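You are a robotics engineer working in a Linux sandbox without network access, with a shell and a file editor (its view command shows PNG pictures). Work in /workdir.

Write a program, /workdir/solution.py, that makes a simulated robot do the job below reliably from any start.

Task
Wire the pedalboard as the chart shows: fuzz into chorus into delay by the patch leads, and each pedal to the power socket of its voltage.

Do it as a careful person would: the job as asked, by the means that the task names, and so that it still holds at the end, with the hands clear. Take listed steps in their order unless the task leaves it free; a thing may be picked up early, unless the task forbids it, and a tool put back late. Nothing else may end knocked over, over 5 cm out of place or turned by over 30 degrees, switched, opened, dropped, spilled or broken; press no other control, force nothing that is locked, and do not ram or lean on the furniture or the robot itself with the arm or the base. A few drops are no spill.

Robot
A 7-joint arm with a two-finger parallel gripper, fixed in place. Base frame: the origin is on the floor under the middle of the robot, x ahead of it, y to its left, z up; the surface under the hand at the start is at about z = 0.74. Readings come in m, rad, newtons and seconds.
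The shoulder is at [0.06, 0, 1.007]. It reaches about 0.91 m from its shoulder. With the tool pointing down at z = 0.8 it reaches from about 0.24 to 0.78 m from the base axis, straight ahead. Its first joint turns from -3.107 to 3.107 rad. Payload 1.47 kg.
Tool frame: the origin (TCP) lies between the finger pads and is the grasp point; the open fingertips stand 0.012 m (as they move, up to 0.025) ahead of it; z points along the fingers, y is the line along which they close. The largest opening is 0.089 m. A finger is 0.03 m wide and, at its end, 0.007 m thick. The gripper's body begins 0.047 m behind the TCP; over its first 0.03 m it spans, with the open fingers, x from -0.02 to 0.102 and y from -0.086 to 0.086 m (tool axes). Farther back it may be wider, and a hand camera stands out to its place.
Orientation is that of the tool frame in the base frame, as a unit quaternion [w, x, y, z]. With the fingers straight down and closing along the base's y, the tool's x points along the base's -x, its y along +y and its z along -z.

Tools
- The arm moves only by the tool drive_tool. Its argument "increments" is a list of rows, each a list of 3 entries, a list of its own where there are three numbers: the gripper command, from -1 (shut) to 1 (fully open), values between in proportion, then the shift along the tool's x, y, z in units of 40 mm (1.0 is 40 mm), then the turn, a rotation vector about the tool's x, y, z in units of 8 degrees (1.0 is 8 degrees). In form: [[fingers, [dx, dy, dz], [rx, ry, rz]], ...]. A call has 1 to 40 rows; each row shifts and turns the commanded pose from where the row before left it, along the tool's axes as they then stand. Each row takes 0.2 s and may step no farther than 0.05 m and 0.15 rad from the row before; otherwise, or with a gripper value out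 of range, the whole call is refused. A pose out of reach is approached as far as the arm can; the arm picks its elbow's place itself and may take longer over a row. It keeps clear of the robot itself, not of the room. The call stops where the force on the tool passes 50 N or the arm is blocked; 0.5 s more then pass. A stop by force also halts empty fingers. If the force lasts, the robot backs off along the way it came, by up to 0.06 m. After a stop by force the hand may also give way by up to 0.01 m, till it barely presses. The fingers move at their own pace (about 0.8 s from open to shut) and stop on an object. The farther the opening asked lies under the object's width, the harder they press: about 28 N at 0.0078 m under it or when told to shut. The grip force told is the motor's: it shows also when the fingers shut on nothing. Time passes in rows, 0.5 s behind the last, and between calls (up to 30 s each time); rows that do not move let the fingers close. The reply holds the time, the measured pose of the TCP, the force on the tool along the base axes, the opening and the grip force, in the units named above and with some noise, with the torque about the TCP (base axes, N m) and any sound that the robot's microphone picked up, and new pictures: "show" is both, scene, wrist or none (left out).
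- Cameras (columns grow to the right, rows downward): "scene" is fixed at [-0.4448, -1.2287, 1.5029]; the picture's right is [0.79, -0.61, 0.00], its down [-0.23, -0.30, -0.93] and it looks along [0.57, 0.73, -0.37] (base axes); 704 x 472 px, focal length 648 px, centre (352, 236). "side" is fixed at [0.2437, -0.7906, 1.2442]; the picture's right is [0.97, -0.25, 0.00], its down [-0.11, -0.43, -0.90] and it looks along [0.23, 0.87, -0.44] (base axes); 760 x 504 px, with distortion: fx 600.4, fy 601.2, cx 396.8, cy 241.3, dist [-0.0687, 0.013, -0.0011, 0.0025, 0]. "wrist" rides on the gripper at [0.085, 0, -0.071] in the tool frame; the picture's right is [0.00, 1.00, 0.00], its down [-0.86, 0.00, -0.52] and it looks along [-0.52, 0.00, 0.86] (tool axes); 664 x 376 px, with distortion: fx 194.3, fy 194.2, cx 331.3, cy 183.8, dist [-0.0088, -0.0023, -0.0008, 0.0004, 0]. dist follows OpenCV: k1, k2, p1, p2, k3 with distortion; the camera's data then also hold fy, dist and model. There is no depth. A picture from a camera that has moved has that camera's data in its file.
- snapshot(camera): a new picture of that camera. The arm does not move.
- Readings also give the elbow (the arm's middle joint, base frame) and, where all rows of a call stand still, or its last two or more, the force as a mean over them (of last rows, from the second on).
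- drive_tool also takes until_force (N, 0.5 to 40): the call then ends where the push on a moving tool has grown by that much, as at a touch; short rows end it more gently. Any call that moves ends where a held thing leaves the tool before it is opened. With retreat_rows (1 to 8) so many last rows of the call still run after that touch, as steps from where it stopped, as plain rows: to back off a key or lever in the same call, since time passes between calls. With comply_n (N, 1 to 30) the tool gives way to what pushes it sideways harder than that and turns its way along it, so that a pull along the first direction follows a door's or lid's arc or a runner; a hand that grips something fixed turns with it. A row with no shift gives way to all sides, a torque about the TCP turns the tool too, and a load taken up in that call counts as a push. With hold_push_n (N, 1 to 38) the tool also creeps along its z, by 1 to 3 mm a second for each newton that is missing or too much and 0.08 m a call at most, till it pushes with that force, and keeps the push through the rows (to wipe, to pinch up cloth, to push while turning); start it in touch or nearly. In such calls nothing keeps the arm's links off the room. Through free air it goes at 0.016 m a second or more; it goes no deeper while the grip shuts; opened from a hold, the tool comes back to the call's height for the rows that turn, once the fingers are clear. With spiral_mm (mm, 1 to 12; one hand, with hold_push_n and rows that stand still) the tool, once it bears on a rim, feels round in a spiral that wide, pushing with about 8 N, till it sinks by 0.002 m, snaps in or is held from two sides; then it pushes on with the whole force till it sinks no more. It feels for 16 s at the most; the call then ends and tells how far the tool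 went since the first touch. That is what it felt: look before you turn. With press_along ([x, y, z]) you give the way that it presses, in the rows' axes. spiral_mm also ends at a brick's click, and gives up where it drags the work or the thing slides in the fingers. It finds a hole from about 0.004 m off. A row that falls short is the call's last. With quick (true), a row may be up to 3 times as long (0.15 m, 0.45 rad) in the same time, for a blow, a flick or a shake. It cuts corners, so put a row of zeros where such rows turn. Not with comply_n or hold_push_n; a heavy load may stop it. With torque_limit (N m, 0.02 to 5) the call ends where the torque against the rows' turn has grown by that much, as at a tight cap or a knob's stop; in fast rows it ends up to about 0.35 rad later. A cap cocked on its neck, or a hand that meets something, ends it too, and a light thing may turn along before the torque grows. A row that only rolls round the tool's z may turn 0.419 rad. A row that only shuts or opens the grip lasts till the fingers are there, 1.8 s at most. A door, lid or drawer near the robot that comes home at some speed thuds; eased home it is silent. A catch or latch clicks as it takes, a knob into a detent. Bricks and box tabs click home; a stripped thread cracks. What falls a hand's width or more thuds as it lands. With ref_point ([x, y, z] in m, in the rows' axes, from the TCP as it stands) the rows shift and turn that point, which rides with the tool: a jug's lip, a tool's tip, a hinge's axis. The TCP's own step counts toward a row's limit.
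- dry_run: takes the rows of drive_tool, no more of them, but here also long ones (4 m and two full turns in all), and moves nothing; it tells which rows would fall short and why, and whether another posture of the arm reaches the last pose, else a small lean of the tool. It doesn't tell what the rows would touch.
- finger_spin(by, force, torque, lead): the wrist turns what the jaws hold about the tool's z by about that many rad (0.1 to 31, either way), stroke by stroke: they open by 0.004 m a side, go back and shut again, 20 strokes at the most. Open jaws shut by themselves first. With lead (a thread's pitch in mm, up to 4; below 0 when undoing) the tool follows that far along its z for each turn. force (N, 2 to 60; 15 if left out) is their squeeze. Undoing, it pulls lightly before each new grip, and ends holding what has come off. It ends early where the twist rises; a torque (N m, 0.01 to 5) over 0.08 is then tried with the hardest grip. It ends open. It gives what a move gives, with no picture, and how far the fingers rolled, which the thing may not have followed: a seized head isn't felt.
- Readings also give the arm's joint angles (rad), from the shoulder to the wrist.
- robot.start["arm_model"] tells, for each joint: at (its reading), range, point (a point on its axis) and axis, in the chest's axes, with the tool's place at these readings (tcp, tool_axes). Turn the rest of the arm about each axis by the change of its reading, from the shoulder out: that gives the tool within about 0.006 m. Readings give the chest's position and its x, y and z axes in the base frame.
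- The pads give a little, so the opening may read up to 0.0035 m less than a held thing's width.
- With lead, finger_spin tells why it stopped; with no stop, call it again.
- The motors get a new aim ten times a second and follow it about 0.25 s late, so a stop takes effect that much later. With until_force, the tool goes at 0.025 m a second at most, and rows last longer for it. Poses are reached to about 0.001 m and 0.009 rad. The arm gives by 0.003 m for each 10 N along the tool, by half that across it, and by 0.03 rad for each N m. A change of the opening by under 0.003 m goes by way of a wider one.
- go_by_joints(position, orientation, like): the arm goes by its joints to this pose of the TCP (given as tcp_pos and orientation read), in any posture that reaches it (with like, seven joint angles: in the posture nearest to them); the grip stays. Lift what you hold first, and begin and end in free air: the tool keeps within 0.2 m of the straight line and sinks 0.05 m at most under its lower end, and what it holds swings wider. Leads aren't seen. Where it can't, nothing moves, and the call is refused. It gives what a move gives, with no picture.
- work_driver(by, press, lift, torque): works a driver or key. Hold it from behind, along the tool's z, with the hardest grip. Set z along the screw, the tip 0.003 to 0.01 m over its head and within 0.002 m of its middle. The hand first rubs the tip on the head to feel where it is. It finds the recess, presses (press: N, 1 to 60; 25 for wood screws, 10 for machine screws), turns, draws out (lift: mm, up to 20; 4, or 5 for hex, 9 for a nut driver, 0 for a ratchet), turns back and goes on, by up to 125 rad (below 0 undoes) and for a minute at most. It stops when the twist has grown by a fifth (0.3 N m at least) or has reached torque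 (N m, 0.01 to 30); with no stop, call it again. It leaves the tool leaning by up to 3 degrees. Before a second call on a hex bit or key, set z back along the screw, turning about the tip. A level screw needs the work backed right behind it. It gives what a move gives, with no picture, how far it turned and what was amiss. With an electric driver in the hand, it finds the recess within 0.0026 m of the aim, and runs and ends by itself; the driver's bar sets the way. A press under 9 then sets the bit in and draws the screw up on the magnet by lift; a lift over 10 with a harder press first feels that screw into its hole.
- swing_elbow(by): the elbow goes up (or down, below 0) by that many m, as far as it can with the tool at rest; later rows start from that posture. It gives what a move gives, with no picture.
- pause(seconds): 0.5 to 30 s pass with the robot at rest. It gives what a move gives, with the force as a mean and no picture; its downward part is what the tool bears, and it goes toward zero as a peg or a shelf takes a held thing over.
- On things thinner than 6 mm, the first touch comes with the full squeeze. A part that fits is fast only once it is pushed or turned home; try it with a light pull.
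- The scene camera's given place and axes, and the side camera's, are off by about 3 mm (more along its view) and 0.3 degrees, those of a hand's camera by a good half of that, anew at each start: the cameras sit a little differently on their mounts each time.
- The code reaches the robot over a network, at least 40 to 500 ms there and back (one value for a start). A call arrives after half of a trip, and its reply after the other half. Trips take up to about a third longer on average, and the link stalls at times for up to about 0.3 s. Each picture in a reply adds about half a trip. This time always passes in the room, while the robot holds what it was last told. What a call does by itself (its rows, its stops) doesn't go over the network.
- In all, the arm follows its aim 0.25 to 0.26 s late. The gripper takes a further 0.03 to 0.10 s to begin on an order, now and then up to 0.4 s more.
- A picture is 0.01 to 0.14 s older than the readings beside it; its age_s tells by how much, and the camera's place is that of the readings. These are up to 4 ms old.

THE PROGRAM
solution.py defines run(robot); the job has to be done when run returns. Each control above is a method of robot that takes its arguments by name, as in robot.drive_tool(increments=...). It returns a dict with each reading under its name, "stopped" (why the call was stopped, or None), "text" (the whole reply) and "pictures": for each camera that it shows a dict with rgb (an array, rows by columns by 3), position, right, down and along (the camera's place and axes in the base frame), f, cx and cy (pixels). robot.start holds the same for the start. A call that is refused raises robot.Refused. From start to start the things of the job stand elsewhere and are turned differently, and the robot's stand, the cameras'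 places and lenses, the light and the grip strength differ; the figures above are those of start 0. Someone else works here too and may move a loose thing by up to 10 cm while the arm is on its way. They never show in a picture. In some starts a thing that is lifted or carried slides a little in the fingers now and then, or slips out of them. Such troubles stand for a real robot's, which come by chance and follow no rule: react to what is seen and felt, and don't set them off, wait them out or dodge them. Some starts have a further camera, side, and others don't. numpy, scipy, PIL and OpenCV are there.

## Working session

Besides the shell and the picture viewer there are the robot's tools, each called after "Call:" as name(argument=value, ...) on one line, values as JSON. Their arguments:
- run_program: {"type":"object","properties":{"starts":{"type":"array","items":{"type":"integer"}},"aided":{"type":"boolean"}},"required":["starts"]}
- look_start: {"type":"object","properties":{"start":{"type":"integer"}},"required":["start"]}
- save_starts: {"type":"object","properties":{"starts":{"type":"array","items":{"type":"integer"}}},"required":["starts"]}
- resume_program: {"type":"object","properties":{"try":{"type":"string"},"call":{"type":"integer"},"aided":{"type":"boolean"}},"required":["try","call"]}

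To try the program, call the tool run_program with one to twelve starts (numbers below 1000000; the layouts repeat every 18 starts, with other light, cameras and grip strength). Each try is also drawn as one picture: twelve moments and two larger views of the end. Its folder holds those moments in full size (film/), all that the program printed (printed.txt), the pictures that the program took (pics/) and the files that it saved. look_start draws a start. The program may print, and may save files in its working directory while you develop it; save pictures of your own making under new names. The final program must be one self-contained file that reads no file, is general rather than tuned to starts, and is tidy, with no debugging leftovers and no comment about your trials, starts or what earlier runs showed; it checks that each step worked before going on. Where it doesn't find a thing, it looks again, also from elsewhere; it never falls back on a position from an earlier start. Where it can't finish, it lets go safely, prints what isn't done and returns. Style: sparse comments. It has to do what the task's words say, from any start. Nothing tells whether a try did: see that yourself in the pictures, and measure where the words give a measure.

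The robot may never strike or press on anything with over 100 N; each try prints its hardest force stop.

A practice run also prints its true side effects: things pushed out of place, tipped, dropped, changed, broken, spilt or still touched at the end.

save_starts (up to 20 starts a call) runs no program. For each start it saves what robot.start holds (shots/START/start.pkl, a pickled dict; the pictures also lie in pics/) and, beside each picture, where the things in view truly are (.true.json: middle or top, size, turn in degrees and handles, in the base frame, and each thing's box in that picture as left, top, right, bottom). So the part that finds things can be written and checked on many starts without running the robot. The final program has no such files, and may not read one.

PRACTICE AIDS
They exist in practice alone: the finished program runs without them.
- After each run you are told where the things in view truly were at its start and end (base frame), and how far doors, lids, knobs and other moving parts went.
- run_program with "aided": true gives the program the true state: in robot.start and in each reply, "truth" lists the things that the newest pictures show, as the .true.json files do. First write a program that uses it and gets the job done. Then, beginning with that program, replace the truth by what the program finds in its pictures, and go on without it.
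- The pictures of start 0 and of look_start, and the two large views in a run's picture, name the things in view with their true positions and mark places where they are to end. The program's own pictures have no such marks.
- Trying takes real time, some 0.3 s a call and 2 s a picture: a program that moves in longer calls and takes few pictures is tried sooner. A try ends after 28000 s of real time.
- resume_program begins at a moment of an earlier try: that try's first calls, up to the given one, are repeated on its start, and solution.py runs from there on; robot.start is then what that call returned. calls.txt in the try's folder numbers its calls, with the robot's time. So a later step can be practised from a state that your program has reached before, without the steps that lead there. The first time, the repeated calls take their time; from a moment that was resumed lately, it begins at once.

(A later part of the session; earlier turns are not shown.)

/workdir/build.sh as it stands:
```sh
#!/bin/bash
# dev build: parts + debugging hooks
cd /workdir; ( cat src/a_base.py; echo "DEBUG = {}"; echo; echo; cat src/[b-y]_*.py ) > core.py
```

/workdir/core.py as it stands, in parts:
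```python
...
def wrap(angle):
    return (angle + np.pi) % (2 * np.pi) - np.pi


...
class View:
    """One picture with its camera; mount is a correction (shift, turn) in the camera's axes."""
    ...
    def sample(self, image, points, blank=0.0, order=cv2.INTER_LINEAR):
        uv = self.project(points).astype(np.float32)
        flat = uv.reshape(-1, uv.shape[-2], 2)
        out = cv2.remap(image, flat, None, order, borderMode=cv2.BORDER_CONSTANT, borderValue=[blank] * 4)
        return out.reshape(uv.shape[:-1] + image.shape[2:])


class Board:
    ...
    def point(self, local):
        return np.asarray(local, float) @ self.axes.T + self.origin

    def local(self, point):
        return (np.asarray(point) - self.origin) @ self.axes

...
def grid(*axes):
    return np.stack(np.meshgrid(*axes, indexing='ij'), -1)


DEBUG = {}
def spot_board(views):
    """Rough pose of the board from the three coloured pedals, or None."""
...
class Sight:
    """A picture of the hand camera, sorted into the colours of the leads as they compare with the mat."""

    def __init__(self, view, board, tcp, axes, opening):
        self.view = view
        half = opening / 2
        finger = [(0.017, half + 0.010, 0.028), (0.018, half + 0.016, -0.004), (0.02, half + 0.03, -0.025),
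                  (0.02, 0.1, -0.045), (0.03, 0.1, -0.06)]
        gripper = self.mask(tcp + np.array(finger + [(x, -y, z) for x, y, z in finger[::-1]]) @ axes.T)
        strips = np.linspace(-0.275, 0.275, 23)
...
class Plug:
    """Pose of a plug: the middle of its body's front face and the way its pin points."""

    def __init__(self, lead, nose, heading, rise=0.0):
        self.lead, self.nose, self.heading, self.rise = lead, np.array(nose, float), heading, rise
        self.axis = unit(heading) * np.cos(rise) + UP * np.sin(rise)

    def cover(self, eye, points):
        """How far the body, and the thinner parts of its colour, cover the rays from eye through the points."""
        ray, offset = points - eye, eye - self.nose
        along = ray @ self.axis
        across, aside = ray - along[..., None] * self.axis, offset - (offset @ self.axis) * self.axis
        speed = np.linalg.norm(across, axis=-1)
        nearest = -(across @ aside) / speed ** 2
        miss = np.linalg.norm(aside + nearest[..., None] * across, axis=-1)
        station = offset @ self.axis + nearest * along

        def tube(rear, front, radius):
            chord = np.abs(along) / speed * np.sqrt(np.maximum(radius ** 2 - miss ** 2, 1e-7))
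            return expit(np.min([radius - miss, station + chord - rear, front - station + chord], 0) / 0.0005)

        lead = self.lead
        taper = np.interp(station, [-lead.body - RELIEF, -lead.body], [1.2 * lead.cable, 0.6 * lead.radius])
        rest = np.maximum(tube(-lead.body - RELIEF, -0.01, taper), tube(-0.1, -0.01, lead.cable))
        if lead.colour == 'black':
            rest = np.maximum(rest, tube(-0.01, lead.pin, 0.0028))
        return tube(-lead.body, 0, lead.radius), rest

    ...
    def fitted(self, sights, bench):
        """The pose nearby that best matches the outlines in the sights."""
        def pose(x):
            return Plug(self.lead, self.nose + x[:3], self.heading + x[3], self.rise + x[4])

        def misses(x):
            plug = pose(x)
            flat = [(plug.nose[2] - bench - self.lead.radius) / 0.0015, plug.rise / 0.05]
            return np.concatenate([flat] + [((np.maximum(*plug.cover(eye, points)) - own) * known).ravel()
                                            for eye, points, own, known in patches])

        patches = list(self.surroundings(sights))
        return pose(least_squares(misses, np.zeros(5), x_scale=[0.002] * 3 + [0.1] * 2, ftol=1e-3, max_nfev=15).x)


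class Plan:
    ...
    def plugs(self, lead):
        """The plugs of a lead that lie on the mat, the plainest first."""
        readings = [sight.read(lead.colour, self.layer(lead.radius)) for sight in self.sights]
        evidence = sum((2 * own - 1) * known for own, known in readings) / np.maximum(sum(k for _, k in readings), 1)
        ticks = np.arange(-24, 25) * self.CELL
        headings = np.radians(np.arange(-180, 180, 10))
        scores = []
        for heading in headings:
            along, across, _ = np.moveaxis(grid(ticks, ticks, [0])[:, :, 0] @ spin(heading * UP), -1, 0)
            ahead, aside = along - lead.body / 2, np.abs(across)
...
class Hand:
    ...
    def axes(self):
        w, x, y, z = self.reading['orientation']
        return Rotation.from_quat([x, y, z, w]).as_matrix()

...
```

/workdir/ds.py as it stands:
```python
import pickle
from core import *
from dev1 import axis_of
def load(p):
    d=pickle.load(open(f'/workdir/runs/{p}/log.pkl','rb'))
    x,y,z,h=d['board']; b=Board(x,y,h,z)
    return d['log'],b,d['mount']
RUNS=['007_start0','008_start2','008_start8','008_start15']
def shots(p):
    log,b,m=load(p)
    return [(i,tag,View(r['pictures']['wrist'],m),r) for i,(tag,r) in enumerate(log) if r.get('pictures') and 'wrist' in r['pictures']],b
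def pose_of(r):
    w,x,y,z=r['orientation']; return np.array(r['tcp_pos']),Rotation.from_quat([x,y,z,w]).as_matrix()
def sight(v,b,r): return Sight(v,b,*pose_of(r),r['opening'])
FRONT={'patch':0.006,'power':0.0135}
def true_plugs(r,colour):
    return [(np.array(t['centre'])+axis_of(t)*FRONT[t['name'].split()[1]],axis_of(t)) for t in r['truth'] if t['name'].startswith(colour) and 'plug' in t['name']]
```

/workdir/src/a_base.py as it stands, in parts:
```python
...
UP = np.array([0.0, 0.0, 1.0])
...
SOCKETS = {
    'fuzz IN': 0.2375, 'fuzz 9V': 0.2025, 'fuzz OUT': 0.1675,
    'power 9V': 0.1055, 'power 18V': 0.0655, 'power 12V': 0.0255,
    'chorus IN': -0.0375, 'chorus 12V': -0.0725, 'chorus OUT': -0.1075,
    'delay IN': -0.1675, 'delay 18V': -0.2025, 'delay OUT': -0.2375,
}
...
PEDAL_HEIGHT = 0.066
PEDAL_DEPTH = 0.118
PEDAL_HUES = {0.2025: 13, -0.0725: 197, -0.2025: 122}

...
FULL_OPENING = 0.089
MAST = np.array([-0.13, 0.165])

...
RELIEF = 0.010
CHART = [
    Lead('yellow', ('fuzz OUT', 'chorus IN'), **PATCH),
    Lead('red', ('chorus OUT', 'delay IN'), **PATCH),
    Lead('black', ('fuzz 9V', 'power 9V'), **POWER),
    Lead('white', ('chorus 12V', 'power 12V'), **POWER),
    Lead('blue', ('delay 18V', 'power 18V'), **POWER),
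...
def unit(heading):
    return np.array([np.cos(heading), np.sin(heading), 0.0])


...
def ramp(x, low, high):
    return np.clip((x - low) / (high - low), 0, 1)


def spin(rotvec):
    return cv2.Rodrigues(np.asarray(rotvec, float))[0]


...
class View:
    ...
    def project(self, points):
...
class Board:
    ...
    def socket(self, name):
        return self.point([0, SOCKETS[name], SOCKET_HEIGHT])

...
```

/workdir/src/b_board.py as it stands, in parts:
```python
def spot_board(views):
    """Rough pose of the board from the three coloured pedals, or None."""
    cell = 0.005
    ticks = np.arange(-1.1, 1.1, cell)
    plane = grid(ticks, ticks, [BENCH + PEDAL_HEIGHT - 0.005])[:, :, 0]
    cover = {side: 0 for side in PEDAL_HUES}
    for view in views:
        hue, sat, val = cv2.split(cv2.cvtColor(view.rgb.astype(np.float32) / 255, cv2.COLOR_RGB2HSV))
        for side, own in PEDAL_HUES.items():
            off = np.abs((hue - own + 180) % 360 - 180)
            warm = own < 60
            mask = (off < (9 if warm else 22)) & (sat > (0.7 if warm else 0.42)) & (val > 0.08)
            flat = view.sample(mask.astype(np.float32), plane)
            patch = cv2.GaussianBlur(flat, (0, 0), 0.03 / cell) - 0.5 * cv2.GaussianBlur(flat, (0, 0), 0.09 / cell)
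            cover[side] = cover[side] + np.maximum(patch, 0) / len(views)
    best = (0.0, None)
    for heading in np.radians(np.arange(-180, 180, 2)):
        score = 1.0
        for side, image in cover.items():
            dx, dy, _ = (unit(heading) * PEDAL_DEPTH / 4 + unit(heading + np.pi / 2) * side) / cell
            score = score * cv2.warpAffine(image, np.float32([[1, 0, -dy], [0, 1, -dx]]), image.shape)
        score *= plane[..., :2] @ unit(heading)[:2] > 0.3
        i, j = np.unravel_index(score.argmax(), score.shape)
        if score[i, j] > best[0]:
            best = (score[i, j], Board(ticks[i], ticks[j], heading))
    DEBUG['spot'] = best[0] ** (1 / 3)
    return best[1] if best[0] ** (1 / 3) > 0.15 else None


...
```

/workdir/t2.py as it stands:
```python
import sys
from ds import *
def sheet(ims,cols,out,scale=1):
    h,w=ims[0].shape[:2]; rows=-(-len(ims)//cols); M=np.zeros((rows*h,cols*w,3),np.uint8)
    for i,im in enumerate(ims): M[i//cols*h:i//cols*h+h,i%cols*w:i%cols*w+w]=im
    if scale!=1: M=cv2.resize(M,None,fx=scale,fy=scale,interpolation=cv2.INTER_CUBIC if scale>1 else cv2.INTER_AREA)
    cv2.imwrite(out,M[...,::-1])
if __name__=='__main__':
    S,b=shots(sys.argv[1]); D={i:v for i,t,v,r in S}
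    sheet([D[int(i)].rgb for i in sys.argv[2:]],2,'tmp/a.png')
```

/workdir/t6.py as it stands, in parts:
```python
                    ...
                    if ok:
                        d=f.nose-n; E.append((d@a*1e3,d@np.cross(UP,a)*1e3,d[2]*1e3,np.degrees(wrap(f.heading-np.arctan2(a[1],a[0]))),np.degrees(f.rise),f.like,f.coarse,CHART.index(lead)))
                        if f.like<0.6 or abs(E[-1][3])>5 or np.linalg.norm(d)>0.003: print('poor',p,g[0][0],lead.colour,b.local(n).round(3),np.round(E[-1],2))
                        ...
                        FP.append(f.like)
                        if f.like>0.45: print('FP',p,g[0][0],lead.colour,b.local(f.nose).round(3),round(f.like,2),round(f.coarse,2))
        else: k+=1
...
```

View /workdir/tmp/a.png

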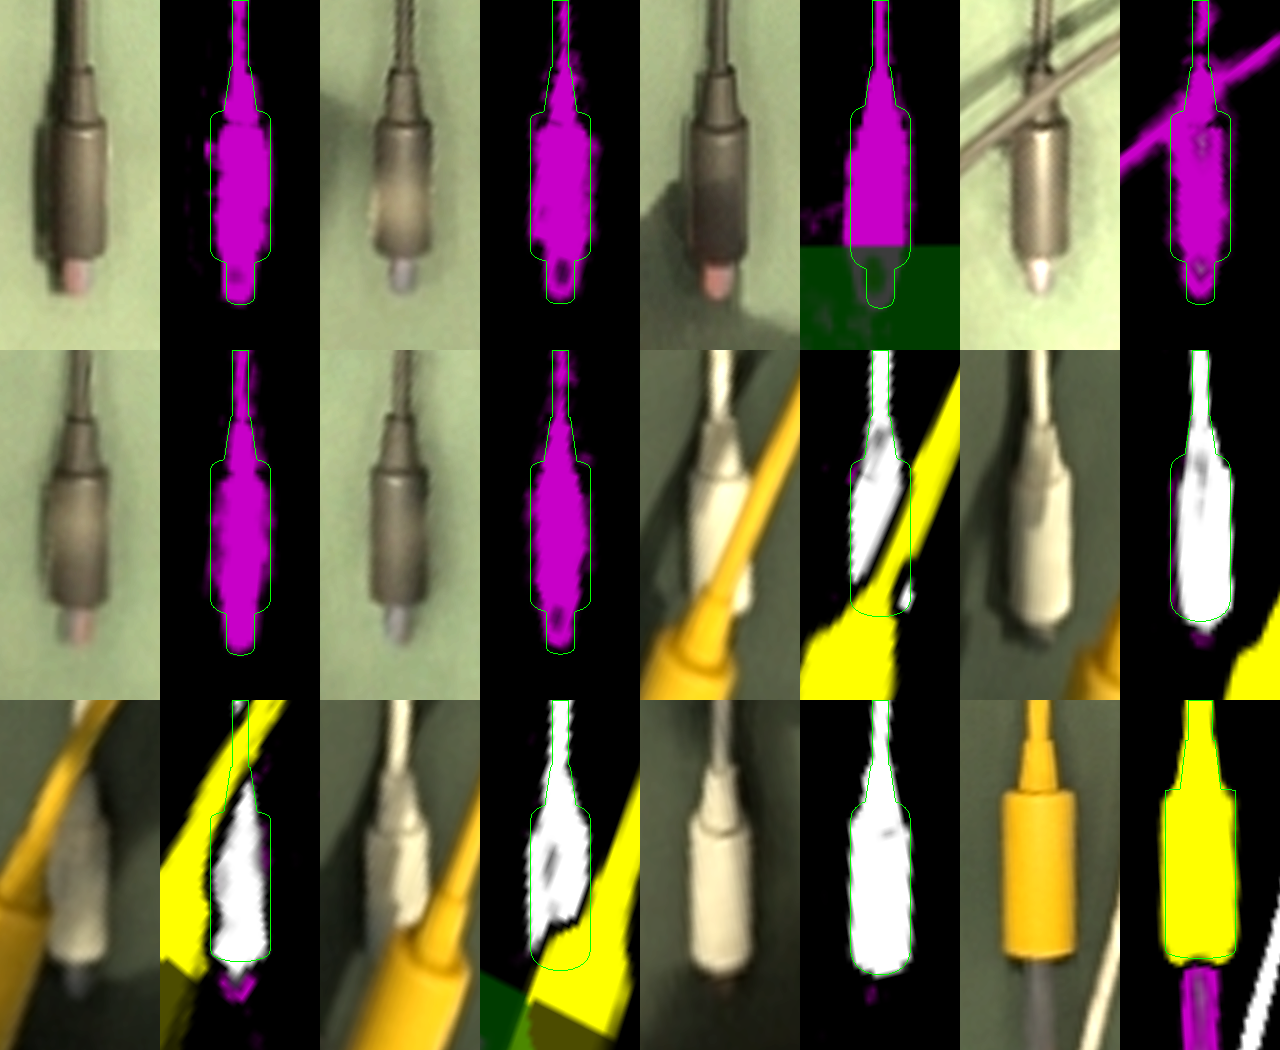

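```bash
cd /workdir; cat > t8.py <<'E'
from ds import *
from t2 import sheet
S,b=shots('008_start8'); out=[]
for tag in ('hover','shut'):
    v,r=[(v,r) for j,t,v,r in S if t==tag][0]; p,R=pose_of(r); print(r['opening'])
    zs=np.arange(0.035,-0.055,-0.0002); ys=np.arange(-0.06,0.06,0.0002)
    G=grid([0.015],ys,zs)[0].transpose(1,0,2)
    A=v.sample(v.rgb,p+G@R.T,order=cv2.INTER_CUBIC); A=(255*(A/255.)**0.55).astype(np.uint8).copy()
    for y in np.arange(-0.05,0.051,0.01): i=int((y+0.06)/0.0002); A[::4,i]=(0,255,255)
    for z in np.arange(0.03,-0.051,-0.01): i=int((0.035-z)/0.0002); A[i,::4]=(0,255,255) if abs(z)>1e-6 else (255,0,0)
    out.append(A)
sheet(out,2,'tmp/a.png')
E
python3 t8.py
```

```text
0.0281
0.0142
```

View /workdir/tmp/a.png

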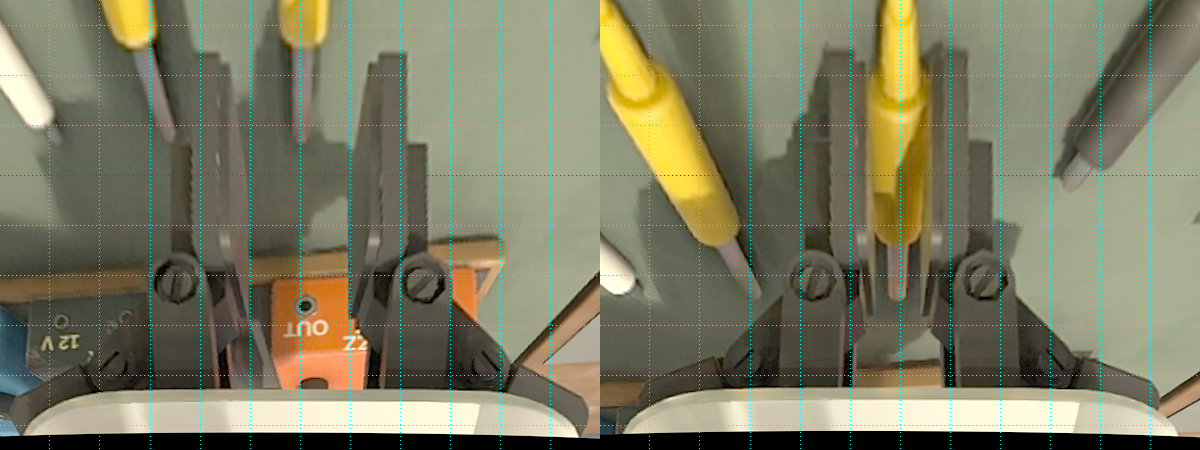

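```bash
cd /workdir; cat > t9.py <<'E'
import json,glob,numpy as np
from core import *
for s in range(18):
    T={}
    for f in sorted(glob.glob(f'shots/{s}/pics/*.true.json')):
        d=json.load(open(f)); d=d if isinstance(d,list) else d.get('things',d)
        for t in d: T[(t['name'],tuple(np.round(t.get('centre',t.get('top')),2)))]=t
    pb=[t for (n,_),t in T.items() if n=='pedalboard']
    if s==0: print(sorted({n for n,_ in T})); print(pb)
    import pickle
    st=pickle.load(open(f'shots/{s}/start.pkl','rb')); b=spot_board([View(p) for p in st['pictures'].values()])
    o=[]
    for (n,_),t in T.items():
        c=np.array(t.get('centre',t.get('top'))); l=b.local(c)
        if 'blue' in n and 'plug' in n: o.append('blue(%.2f %.2f %d)'%(l[0],l[1],np.degrees(wrap(np.radians(t['yaw']+90)-b.heading))))
        elif 'plug' not in n and 'lead' not in n and n!='pedalboard' and abs(l[1])<0.5 and -0.4<l[0]<0.1: o.append('%s(%.2f %.2f %.2f)'%(n[:8],*l))
    print(s,' '.join(o)[:330])
E
python3 t9.py; ls runs/008_start8 runs/008_start8/film | head -30
```

```text
['black power lead', 'black power plug', 'blue power lead', 'blue power plug', 'pedalboard', 'red patch lead', 'red patch plug', 'white power lead', 'white power plug', 'yellow patch lead', 'yellow patch plug']
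[{'name': 'pedalboard', 'centre': [0.648, -0.026, 0.781], 'size': [0.55, 0.137, 0.082], 'yaw': -90.0, 'tilt': 0, 'foot_top_z': [0.74, 0.822], 'box': [232, 186, 513, 251]}]
0 blue(-0.06 -0.23 -34) blue(-0.09 -0.27 -34)
1 blue(-0.15 -0.19 15) blue(-0.14 -0.24 15)
2 blue(-0.08 -0.20 17) blue(-0.07 -0.25 17) fuse(-0.21 -0.41 0.02)
3 blue(-0.04 -0.19 -6) blue(-0.05 -0.25 -6)
4 blue(-0.04 -0.09 -22) blue(-0.06 -0.13 -22)
5 blue(-0.09 -0.17 -2) blue(-0.09 -0.22 -2)
6 blue(-0.05 -0.18 24) blue(-0.03 -0.23 24)
7 blue(-0.04 -0.24 -11) blue(-0.05 -0.29 -11) fuse(-0.21 -0.44 0.02)
8 blue(-0.07 -0.19 0) blue(-0.07 -0.24 0) short va(-0.13 -0.41 0.04)
9 blue(-0.08 -0.25 12) blue(-0.07 -0.30 12) short va(-0.15 -0.45 0.04)
10 blue(-0.10 -0.18 2) blue(-0.10 -0.23 2) fuse(-0.18 -0.40 0.02)
11 blue(-0.12 -0.20 -13) blue(-0.13 -0.25 -15) short va(-0.15 -0.42 0.04)
12 blue(-0.06 -0.25 -36) blue(-0.09 -0.29 -36)
13 blue(-0.09 -0.18 -29) blue(-0.14 -0.22 -22)
14 blue(-0.05 -0.24 -4) blue(-0.05 -0.29 -4)
15 blue(-0.11 -0.21 40) blue(-0.08 -0.25 40)
16 blue(-0.05 -0.18 -32) blue(-0.08 -0.22 -31)
17 blue(-0.09 -0.24 36) blue(-0.06 -0.28 36)
runs/008_start8:
calls.txt
film
film.png
log.pkl
pics
printed.txt
solution.py

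runs/008_start8/film:
00_0s.png
01_20s.png
02_38s.png
03_58s.png
04_76s.png
05_92s.png
06_104s.png
07_124s.png
08_150s.png
09_179s.png
10_216s.png
11_252s.png
```

```bash
cd /workdir; cat > t10.py <<'E'
from ds import *
from t2 import sheet
out=[]
for p in RUNS:
    S,b=shots(p)
    c=[(v,r) for j,t,v,r in S if t in('over','overview','survey')]
    v,r=min(c,key=lambda q:b.local(q[0].origin)[1]-0.5*q[0].origin[2]); print(b.local(v.origin))
    pts=b.point(grid(np.arange(0.1,-0.4,-0.001),np.arange(0.0,-0.6,-0.001),[0.])[:,:,0]); A=v.sample(v.rgb,pts).copy()
    A[100::100,::4]=(0,255,255); A[::4,100::100]=(0,255,255); out.append(A)
sheet(out,2,'tmp/a.png')
E
python3 t10.py; python3 -c "
import cv2
a=cv2.imread('runs/008_start8/film/10_216s.png'); print(a.shape); b=cv2.imread('runs/008_start8/film/11_252s.png'); cv2.imwrite('tmp/b.png',cv2.hconcat([a,b]))"
```

```text
[-0.12397048 -0.12945088  0.24227063]
[-0.15228376 -0.29760845  0.19808798]
[-0.15381116 -0.27281523  0.19844241]
[-0.15473484 -0.31074774  0.19715563]
(400, 640, 3)
```

View /workdir/tmp/a.png

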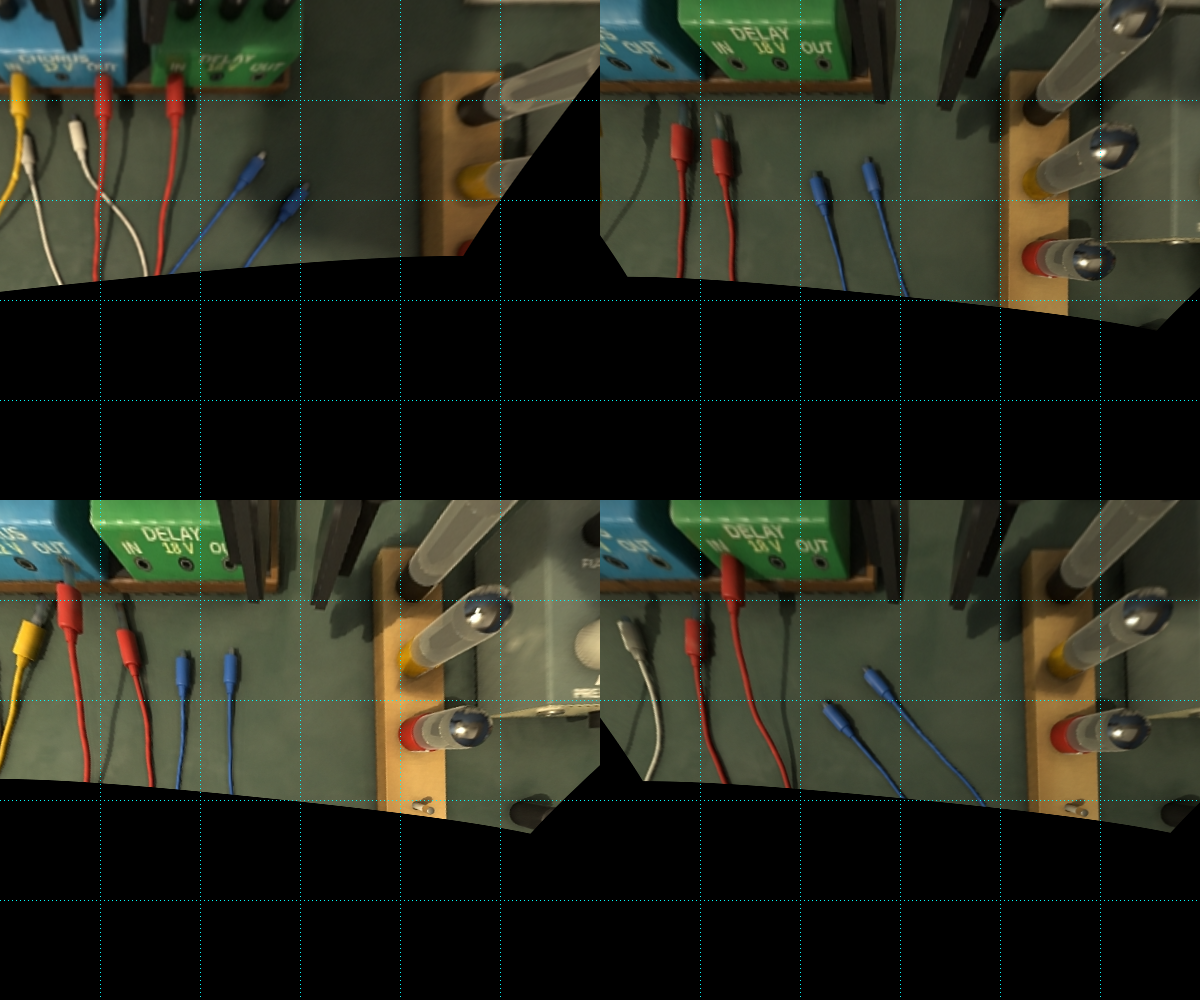

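View /workdir/tmp/b.png

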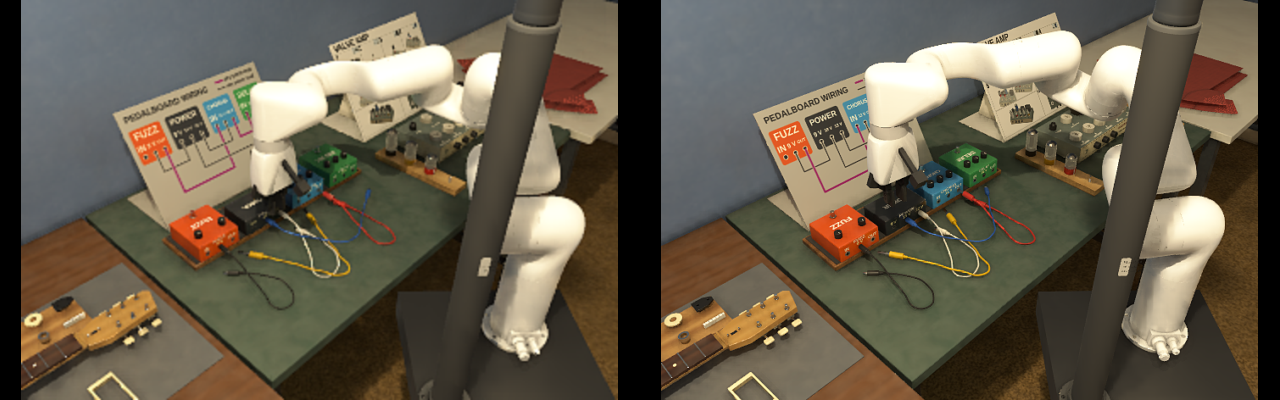

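```bash
cd /workdir; cat > src/c_leads.py <<'E'
class Sight:
    """A picture of the hand camera, sorted into the colours of the leads as they compare with the mat."""

    def __init__(self, view, board, tcp, axes, opening):
        self.view = view
        half = opening / 2
        finger = [(0.016, half + 0.009, 0.027), (0.016, half + 0.018, -0.014), (0.02, half + 0.03, -0.028),
                  (0.02, 0.1, -0.045), (0.03, 0.1, -0.06)]
        outline = np.array(finger + [(x, -y, z) for x, y, z in finger[::-1]])
        self.clear = 1 - self.mask([view.project(tcp + outline @ axes.T)])
        strips = np.linspace(-0.275, 0.275, 23)
        blocks = [view.project(board.point(grid(xs, strips[i:i + 2], zs))).reshape(-1, 2) for i in range(22)
                  for xs, zs in (([0.0, 0.15, 0.4], [0.0, PEDAL_HEIGHT + 0.003]), ([-LEDGE, 0.0], [0.0, 0.017]))]
        blocks = [block[block[:, 0] != OFF_IMAGE].astype(np.float32) for block in blocks]
        self.open = self.clear * (1 - self.mask([cv2.convexHull(block) for block in blocks if len(block)]))

        logs = np.log(cv2.GaussianBlur(view.rgb.astype(np.float32), (0, 0), 0.6) + 6)
        tint = np.dstack([logs[..., 0] - logs[..., 1], logs[..., 2] - logs[..., 1], logs.mean(-1)])
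        mat = board.point(grid(np.arange(-0.28, -0.02, 0.005), np.arange(-0.3, 0.27, 0.005), [0.0])[:, :, 0])
        level = np.median(view.sample(tint, mat)[view.sample(self.open, mat) > 0.99], 0)
        red, blue, light = cv2.split(tint - level)
        self.bare = ramp(np.hypot(red, blue), 0.13, 0.07) * self.open
        light = light - 0.8 * blur(light * (self.bare + 1e-3), 6) / blur(self.bare + 1e-3, 6)
        grey = (ramp(red + blue, 0.06, 0.15) * ramp(red, -0.01, 0.04) * ramp(red, 0.42, 0.28)
                * ramp(blue, -0.03, 0.03) * ramp(blue, 0.26, 0.17) * (blur(self.bare, 12) > 0.15 * blur(self.open, 12)))
        self.colours = {
            'yellow': ramp(-blue, 0.35, 0.8) * ramp(red, 0.75, 0.55),
            'red': ramp(red, 0.35, 0.8) * ramp(-blue, 0.3, 0.15),
            'blue': ramp(blue, 0.2, 0.45) * ramp(red, 0.15, 0.0),
        }
        self.colours['white'] = grey * ramp(light, 0.2, 0.5) * (1 - self.others('white'))
        dark = grey * ramp(light, 0.45, 0.2) * (1 - self.others('black'))
        self.colours['black'] = ramp(blur(dark, 0.8), 0.1, 0.6)

    def mask(self, polygons):
        image = np.zeros(self.view.rgb.shape[:2], np.float32)
        for polygon in polygons:
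            cv2.fillPoly(image, [np.round(polygon).astype(np.int32)], 1.0)
        return image

    def others(self, colour):
        return np.max([image if name == 'black' else grow(image, 1)
                       for name, image in self.colours.items() if name != colour], 0)

    def read(self, colour, points):
        """How much of that colour shows toward the points, and how far nothing else stands in the way."""
        own = self.colours[colour]
        both = self.view.sample(np.dstack([own, self.open * np.maximum(1 - self.others(colour), own)]), points)
        return both[..., 0], both[..., 1]


class Plug:
    """Pose of a plug: the middle of its body's front face and the way its pin points."""

    def __init__(self, lead, nose, heading, rise=0.0):
        self.lead, self.nose, self.heading, self.rise = lead, np.array(nose, float), heading, rise
        self.axis = unit(heading) * np.cos(rise) + UP * np.sin(rise)
        self.middle = self.nose - self.axis * lead.body / 2

    def cover(self, eye, points):
        """How far the body, and the thinner parts of its colour, cover the rays from eye through the points."""
        ray, offset = points - eye, eye - self.nose
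        along = ray @ self.axis
        across, aside = ray - along[..., None] * self.axis, offset - (offset @ self.axis) * self.axis
        speed = np.linalg.norm(across, axis=-1)
        nearest = -(across @ aside) / speed ** 2
        miss = np.linalg.norm(aside + nearest[..., None] * across, axis=-1)
        station = offset @ self.axis + nearest * along

        def tube(rear, front, radius):
            chord = np.abs(along) / speed * np.sqrt(np.maximum(radius ** 2 - miss ** 2, 1e-7))
            return expit(np.min([radius - miss, station + chord - rear, front - station + chord], 0) / 0.0005)

        lead = self.lead
        taper = np.interp(station, [-lead.body - RELIEF, -lead.body], [1.2 * lead.cable, 0.6 * lead.radius])
        rest = tube(-0.1, -0.01, taper)
        if lead.colour == 'black':  # the metal pin looks much like this plug
            rest = np.maximum(rest, tube(-0.01, lead.pin, 0.0028))
        return tube(-lead.body, 0, lead.radius), rest

    def surroundings(self, sights):
        lead = self.lead
        spots = grid(np.arange(-lead.body - RELIEF - 0.012, 0.018, 0.001), np.linspace(-1, 1, 27) * (lead.radius + 0.005))
        for sight in sights:
            side = np.cross(self.axis, self.nose - sight.view.origin)
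            points = self.nose + spots @ [self.axis, side / np.linalg.norm(side)]
            yield sight.view.origin, points, *sight.read(lead.colour, points)

    def likeness(self, sights):
        """Near 1 if the sights show a plug right here, near 0 if they don't."""
        shown, seen = np.zeros(3), np.zeros(3)
        for eye, points, own, known in self.surroundings(sights):
            body, rest = self.cover(eye, points)
            zones = np.array([body * (1 - rest), rest * (1 - body), 1 - np.maximum(body, rest)])
            shown += (zones * known * own).sum((1, 2))
            seen += (zones * known).sum((1, 2))
        return float(shown / np.maximum(seen, [100, 40, 200]) @ [0.75, 0.25, -1.0])

    def fitted(self, sights, bench):
        """The pose nearby that best matches the outlines in the sights."""
        def pose(x):
            return Plug(self.lead, self.nose + x[:3], self.heading + x[3], self.rise + x[4])

        def misses(x):
            plug = pose(x)
            flat = [(plug.nose[2] - bench - self.lead.radius) / 0.0015, plug.rise / 0.05]
            return np.concatenate([flat] + [((np.maximum(*plug.cover(eye, points)) - own) * known).ravel()
                                            for eye, points, own, known in patches])

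        patches = list(self.surroundings(sights))
        return pose(least_squares(misses, np.zeros(5), x_scale=[0.002] * 3 + [0.1] * 2, ftol=1e-3, max_nfev=15).x)


def gap_at(lead, name, board, sights):
    """How far a plug of this lead stands out from being home in that socket; None if there is none in it."""
    gaps = np.arange(-0.002, lead.pin, 0.001)
    scores = [Plug(lead, board.socket(name) - gap * unit(board.heading), board.heading).likeness(sights) for gap in gaps]
    return gaps[np.argmax(scores)] if max(scores) > 0.5 else None


class Plan:
    """What a few sights show of the mat before the board, as rasters in the board's axes."""
    CELL = 0.0015
    XS = np.arange(-0.34, 0.03, CELL)
    YS = np.arange(-0.42, 0.38, CELL)

    def __init__(self, board, sights):
        self.board, self.sights = board, sights

    def layer(self, height):
        return self.board.point(grid(self.XS, self.YS, [height])[:, :, 0])

    def at(self, raster, points):
        local = self.board.local(points)
        index = [(local[..., 0] - self.XS[0]) / self.CELL, (local[..., 1] - self.YS[0]) / self.CELL]
        return ndimage.map_coordinates(raster.astype(np.float32), index, order=1, mode='nearest')

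    def evidence(self, lead, height):
        """From -1 where the lead is not at this height to 1 where it is; 0 where that can't be seen."""
        points = self.layer(height)
        readings = [sight.read(lead.colour, points) for sight in self.sights]
        return sum((2 * own - 1) * known for own, known in readings) / np.maximum(sum(k for _, k in readings), 1)

    def plugs(self, lead):
        """The plugs of a lead that lie on the mat, the plainest first."""
        evidence, bench = self.evidence(lead, lead.radius), self.board.origin[2]
        ticks = np.arange(-24, 25) * self.CELL
        headings = np.radians(np.arange(-180, 180, 10))
        scores = []
        for heading in headings:
            along, across, _ = np.moveaxis(grid(ticks, ticks, [0])[:, :, 0] @ spin(heading * UP), -1, 0)
            ahead, aside = along - lead.body / 2, np.abs(across)
            body = (ahead < 0) & (ahead > -lead.body) & (aside < lead.radius)
            tail = (ahead < -lead.body) & (along > -0.034) & (aside < 0.004)
            halo = (ahead < 0.009) & (along > -0.034) & (aside < lead.radius + 0.006) & ~body & ~tail
            kernel = 0.42 * body / body.sum() + 0.08 * tail / tail.sum() - 0.5 * halo / halo.sum()
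            scores.append(cv2.filter2D(evidence, -1, kernel, borderType=cv2.BORDER_CONSTANT))
        best = np.max(scores, 0)
        found = []
        for i, j in sorted(np.argwhere((best == grow(best, 5)) & (best > 0.4)), key=lambda p: -best[tuple(p)])[:5]:
            middle = self.board.point([self.XS[i], self.YS[j], lead.radius])
            heading = self.board.heading + headings[np.argmax([score[i, j] for score in scores])]
            for way in (heading, heading + np.pi):
                plug = Plug(lead, middle + unit(way) * lead.body / 2, way).fitted(self.sights, bench)
                found.append((plug.likeness(self.sights), plug))
        plugs = []
        for likeness, plug in sorted(found, key=lambda pair: -pair[0]):
            plug.like = likeness
            if likeness > DEBUG.get('like', 0.5) and all(np.linalg.norm(p.middle - plug.middle) > 0.011 for p in plugs):
                plugs.append(plug.fitted(self.sights, bench)); plugs[-1].like = likeness
        return plugs

    def trace(self, plug):
        """Points 4 mm apart along the cable behind a plug, as far as it lies on the mat."""
        evidence = np.maximum(self.evidence(plug.lead, plug.lead.cable), self.evidence(plug.lead, 0.006))
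        points, heading = [plug.nose - plug.axis * (plug.lead.body + RELIEF)], plug.heading + np.pi
        for step in range(26):
            kink, bend = grid(np.linspace(-0.25, 0.25, 11), np.linspace(-0.16, 0.16, 9)).reshape(-1, 2).T
            ways = heading + kink[:, None] + bend[:, None] * np.arange(7)
            arcs = points[-1] + 0.004 * np.cumsum(np.stack([np.cos(ways), np.sin(ways), 0 * ways], -1), 1)
            scores = self.at(blur(evidence, 0.7), arcs).mean(1) - 0.5 * np.abs(kink) - 0.7 * np.abs(bend)
            pick = scores.argmax()
            if scores[pick] < -0.15:
                break
            points.append(arcs[pick, 0])
            heading = ways[pick, 0]
        return np.array(points)

    def obstacles(self, lead, filled):
        """Rasters of what is in the fingers' way: this lead, other leads lying flat, and all that stands higher."""
        own_bit = 1 << CHART.index(lead)
        coded = []
        for sight in self.sights:
            bits = sum((grow(blur(sight.colours[each.colour], 0.6), 1) > 0.6) << i for i, each in enumerate(CHART))
            coded.append(np.where(sight.open > 0, bits, 128).astype(np.uint8))
        low = high = 0
        for height in np.arange(0.003, 0.05, 0.0035):
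            points, once, twice, solid = self.layer(height), 0, 0, True
            for sight, image in zip(self.sights, coded):
                bits = sight.view.sample(image, points, 128, cv2.INTER_NEAREST)
                once, twice, solid = once | bits, twice | once & bits, solid & (bits > 0)
            hull = (twice & 127) * solid
            low, high = (low | hull, high) if height < 0.016 else (low, high | hull)
        floor = self.layer(0.0)
        bare = np.max([sight.view.sample(sight.bare, floor) for sight in self.sights], 0)
        off_mat = grow(1 - grow(bare, 8), 8) > 0.5
        fixed = np.broadcast_to(self.XS[:, None] > -LEDGE - 0.002, off_mat.shape).copy()
        for name, other in filled.items():
            fixed |= (self.XS[:, None] > -other.body - RELIEF - 0.015) & (np.abs(self.YS - SOCKETS[name]) < 0.012)
        foreign = np.uint8(127 - own_bit)
        return Obstacles(self, (low | high) & own_bit > 0, low & foreign > 0, (high & foreign > 0) | fixed, off_mat)


class Obstacles(NamedTuple):
    plan: Plan
    own: np.ndarray
    flat: np.ndarray
    tall: np.ndarray
    off_mat: np.ndarray


E
python3 - <<'E'
s=open('/workdir/src/a_base.py').read()
s=s.replace('''def spin(rotvec):''','''def blur(image, sigma):
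    return cv2.GaussianBlur(image, (0, 0), sigma)


def grow(image, reach):
    return cv2.dilate(image, np.ones((2 * reach + 1,) * 2, np.uint8))


def spin(rotvec):''')
s=s.replace("PEDAL_HUES =","LEDGE = 0.013\nPEDAL_HUES =").replace("-99.0)","OFF_IMAGE)").replace("MAST = np","OFF_IMAGE = -999.0\nMAST = np")
open('/workdir/src/a_base.py','w').write(s)
s=open('/workdir/src/b_board.py').read()
s=s.replace("cv2.GaussianBlur(flat, (0, 0), 0.03 / cell) - 0.5 * cv2.GaussianBlur(flat, (0, 0), 0.09 / cell)","blur(flat, 0.03 / cell) - 0.5 * blur(flat, 0.09 / cell)").replace("    DEBUG['spot'] = best[0] ** (1 / 3)\n","")
open('/workdir/src/b_board.py','w').write(s)
s=open('/workdir/t6.py').read()
s=s.replace("f.coarse","0").replace("E=[];","DEBUG['like']=0.2;E=[];").replace("f.like>0.45","f.like>0.4")
open('/workdir/t6.py','w').write(s)
E
./build.sh; python3 t6.py; cat > t11.py <<'E'
from ds import *
from t2 import sheet
import sys,time
def draw(plan,lead,filled={},extra=None):
    b=plan.board; O=plan.obstacles(lead,filled)
    pts=plan.layer(0.003); A=np.mean([s.view.sample(s.view.rgb,pts) for s in plan.sights[:1]],0)
    B=np.zeros(A.shape); B[O.off_mat]=(50,50,50); B[O.flat]=(0,150,0); B[O.tall]=(200,0,0); B[O.own]+=(0,0,255)
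    out=[]
    for im in (A,B):
        im=cv2.resize(np.clip(im,0,255).astype(np.uint8),None,fx=2,fy=2,interpolation=cv2.INTER_NEAREST)
        def px(p): l=b.local(p); return int((l[1]-plan.YS[0])/plan.CELL*2+1),int((l[0]-plan.XS[0])/plan.CELL*2+1)
        for pl in plan.plugs(lead):
            cv2.line(im,px(pl.nose),px(pl.nose-pl.axis*lead.body),(255,255,0),1); cv2.circle(im,px(pl.nose),2,(255,255,0))
            for q in plan.trace(pl): cv2.circle(im,px(q),1,(0,255,255),-1)
        if extra: extra(im,px)
        out.append(im[::-1,::-1][20:400])
    return out
if __name__=='__main__':
    out=[]
    for p,i,c in [('008_start2',84,3),('008_start2',84,2),('008_start15',108,3)]:
        S,b=shots(p); k=[j for j,s in enumerate(S) if s[0]==i][0]; g=S[k:k+3]
        t0=time.time(); out+=[a[:,:700] if c==2 else a[:,200:900] for a in draw(Plan(b,[sight(v,b,r) for i,t,v,r in g]),CHART[c])]; print(time.time()-t0)
    sheet(out,2,'tmp/a.png')
E
python3 t11.py
```

```text
poor 008_start2 84 black [-0.045  0.208  0.007] [ 1.12 -1.85 -0.49 -3.23 -1.74  0.58  0.    2.  ]
time per group 1.6016571521759033
poor 008_start8 35 black [-0.096  0.225  0.006] [-0.9  -0.01  0.4   0.09  0.9   0.6   0.    2.  ]
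FP 008_start8 35 black [-0.055  0.1    0.008] 0.44 0
FP 008_start8 51 yellow [-0.082 -0.403  0.017] 0.46 0
FP 008_start8 51 yellow [-0.232  0.024  0.005] 0.41 0
FP 008_start8 69 yellow [-0.083 -0.403  0.017] 0.45 0
FP 008_start8 71 yellow [-0.224  0.065  0.004] 0.43 0
FP 008_start8 71 yellow [-0.144  0.093  0.006] 0.4 0
poor 008_start8 87 black [-0.051  0.226  0.006] [-1.89 -0.32  0.35 -1.2  -1.18  0.55  0.    2.  ]
FP 008_start8 89 yellow [-0.077 -0.421  0.009] 0.53 0
FP 008_start8 105 yellow [-0.13  -0.006  0.003] 0.46 0
FP 008_start8 105 yellow [-0.192  0.014  0.003] 0.41 0
FP 008_start8 105 yellow [-0.135 -0.005  0.003] 0.4 0
time per group 2.6348185539245605
poor 008_start15 35 black [-0.055  0.182  0.006] [-0.35  0.32  0.23  0.39 -1.41  0.59  0.    2.  ]
FP 008_start15 83 yellow [-0.167 -0.022  0.011] 0.44 0
FP 008_start15 90 yellow [-0.219 -0.003  0.008] 0.44 0
FP 008_start15 90 yellow [-0.21  -0.005  0.009] 0.43 0
FP 008_start15 106 yellow [-0.207 -0.005  0.01 ] 0.46 0
time per group 1.914766788482666
yellow 20 [-0.13 -0.46  0.55 -0.03  1.55  0.81  0.  ] [0.46 0.58 0.85 0.51 0.87 0.02 0.  ]
red 16 [ 0.02 -0.2   0.23  0.19  1.14  0.82  0.  ] [0.4  0.32 0.53 0.3  0.38 0.03 0.  ]
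black 14 [-0.51 -0.2   0.17 -0.6  -0.29  0.64  0.  ] [0.77 0.57 0.65 0.93 0.91 0.05 0.  ]
white 20 [-0.27  0.05  0.7   0.08  1.08  0.73  0.  ] [0.67 0.34 0.52 0.42 0.68 0.04 0.  ]
blue 13 [-0.38 -0.26  0.28  0.12  1.46  0.83  0.  ] [0.4  0.31 0.63 0.37 0.52 0.   0.  ]
[0.27480576 0.39709987 0.46043378]
2.5726120471954346
2.8023433685302734
2.669410467147827
```

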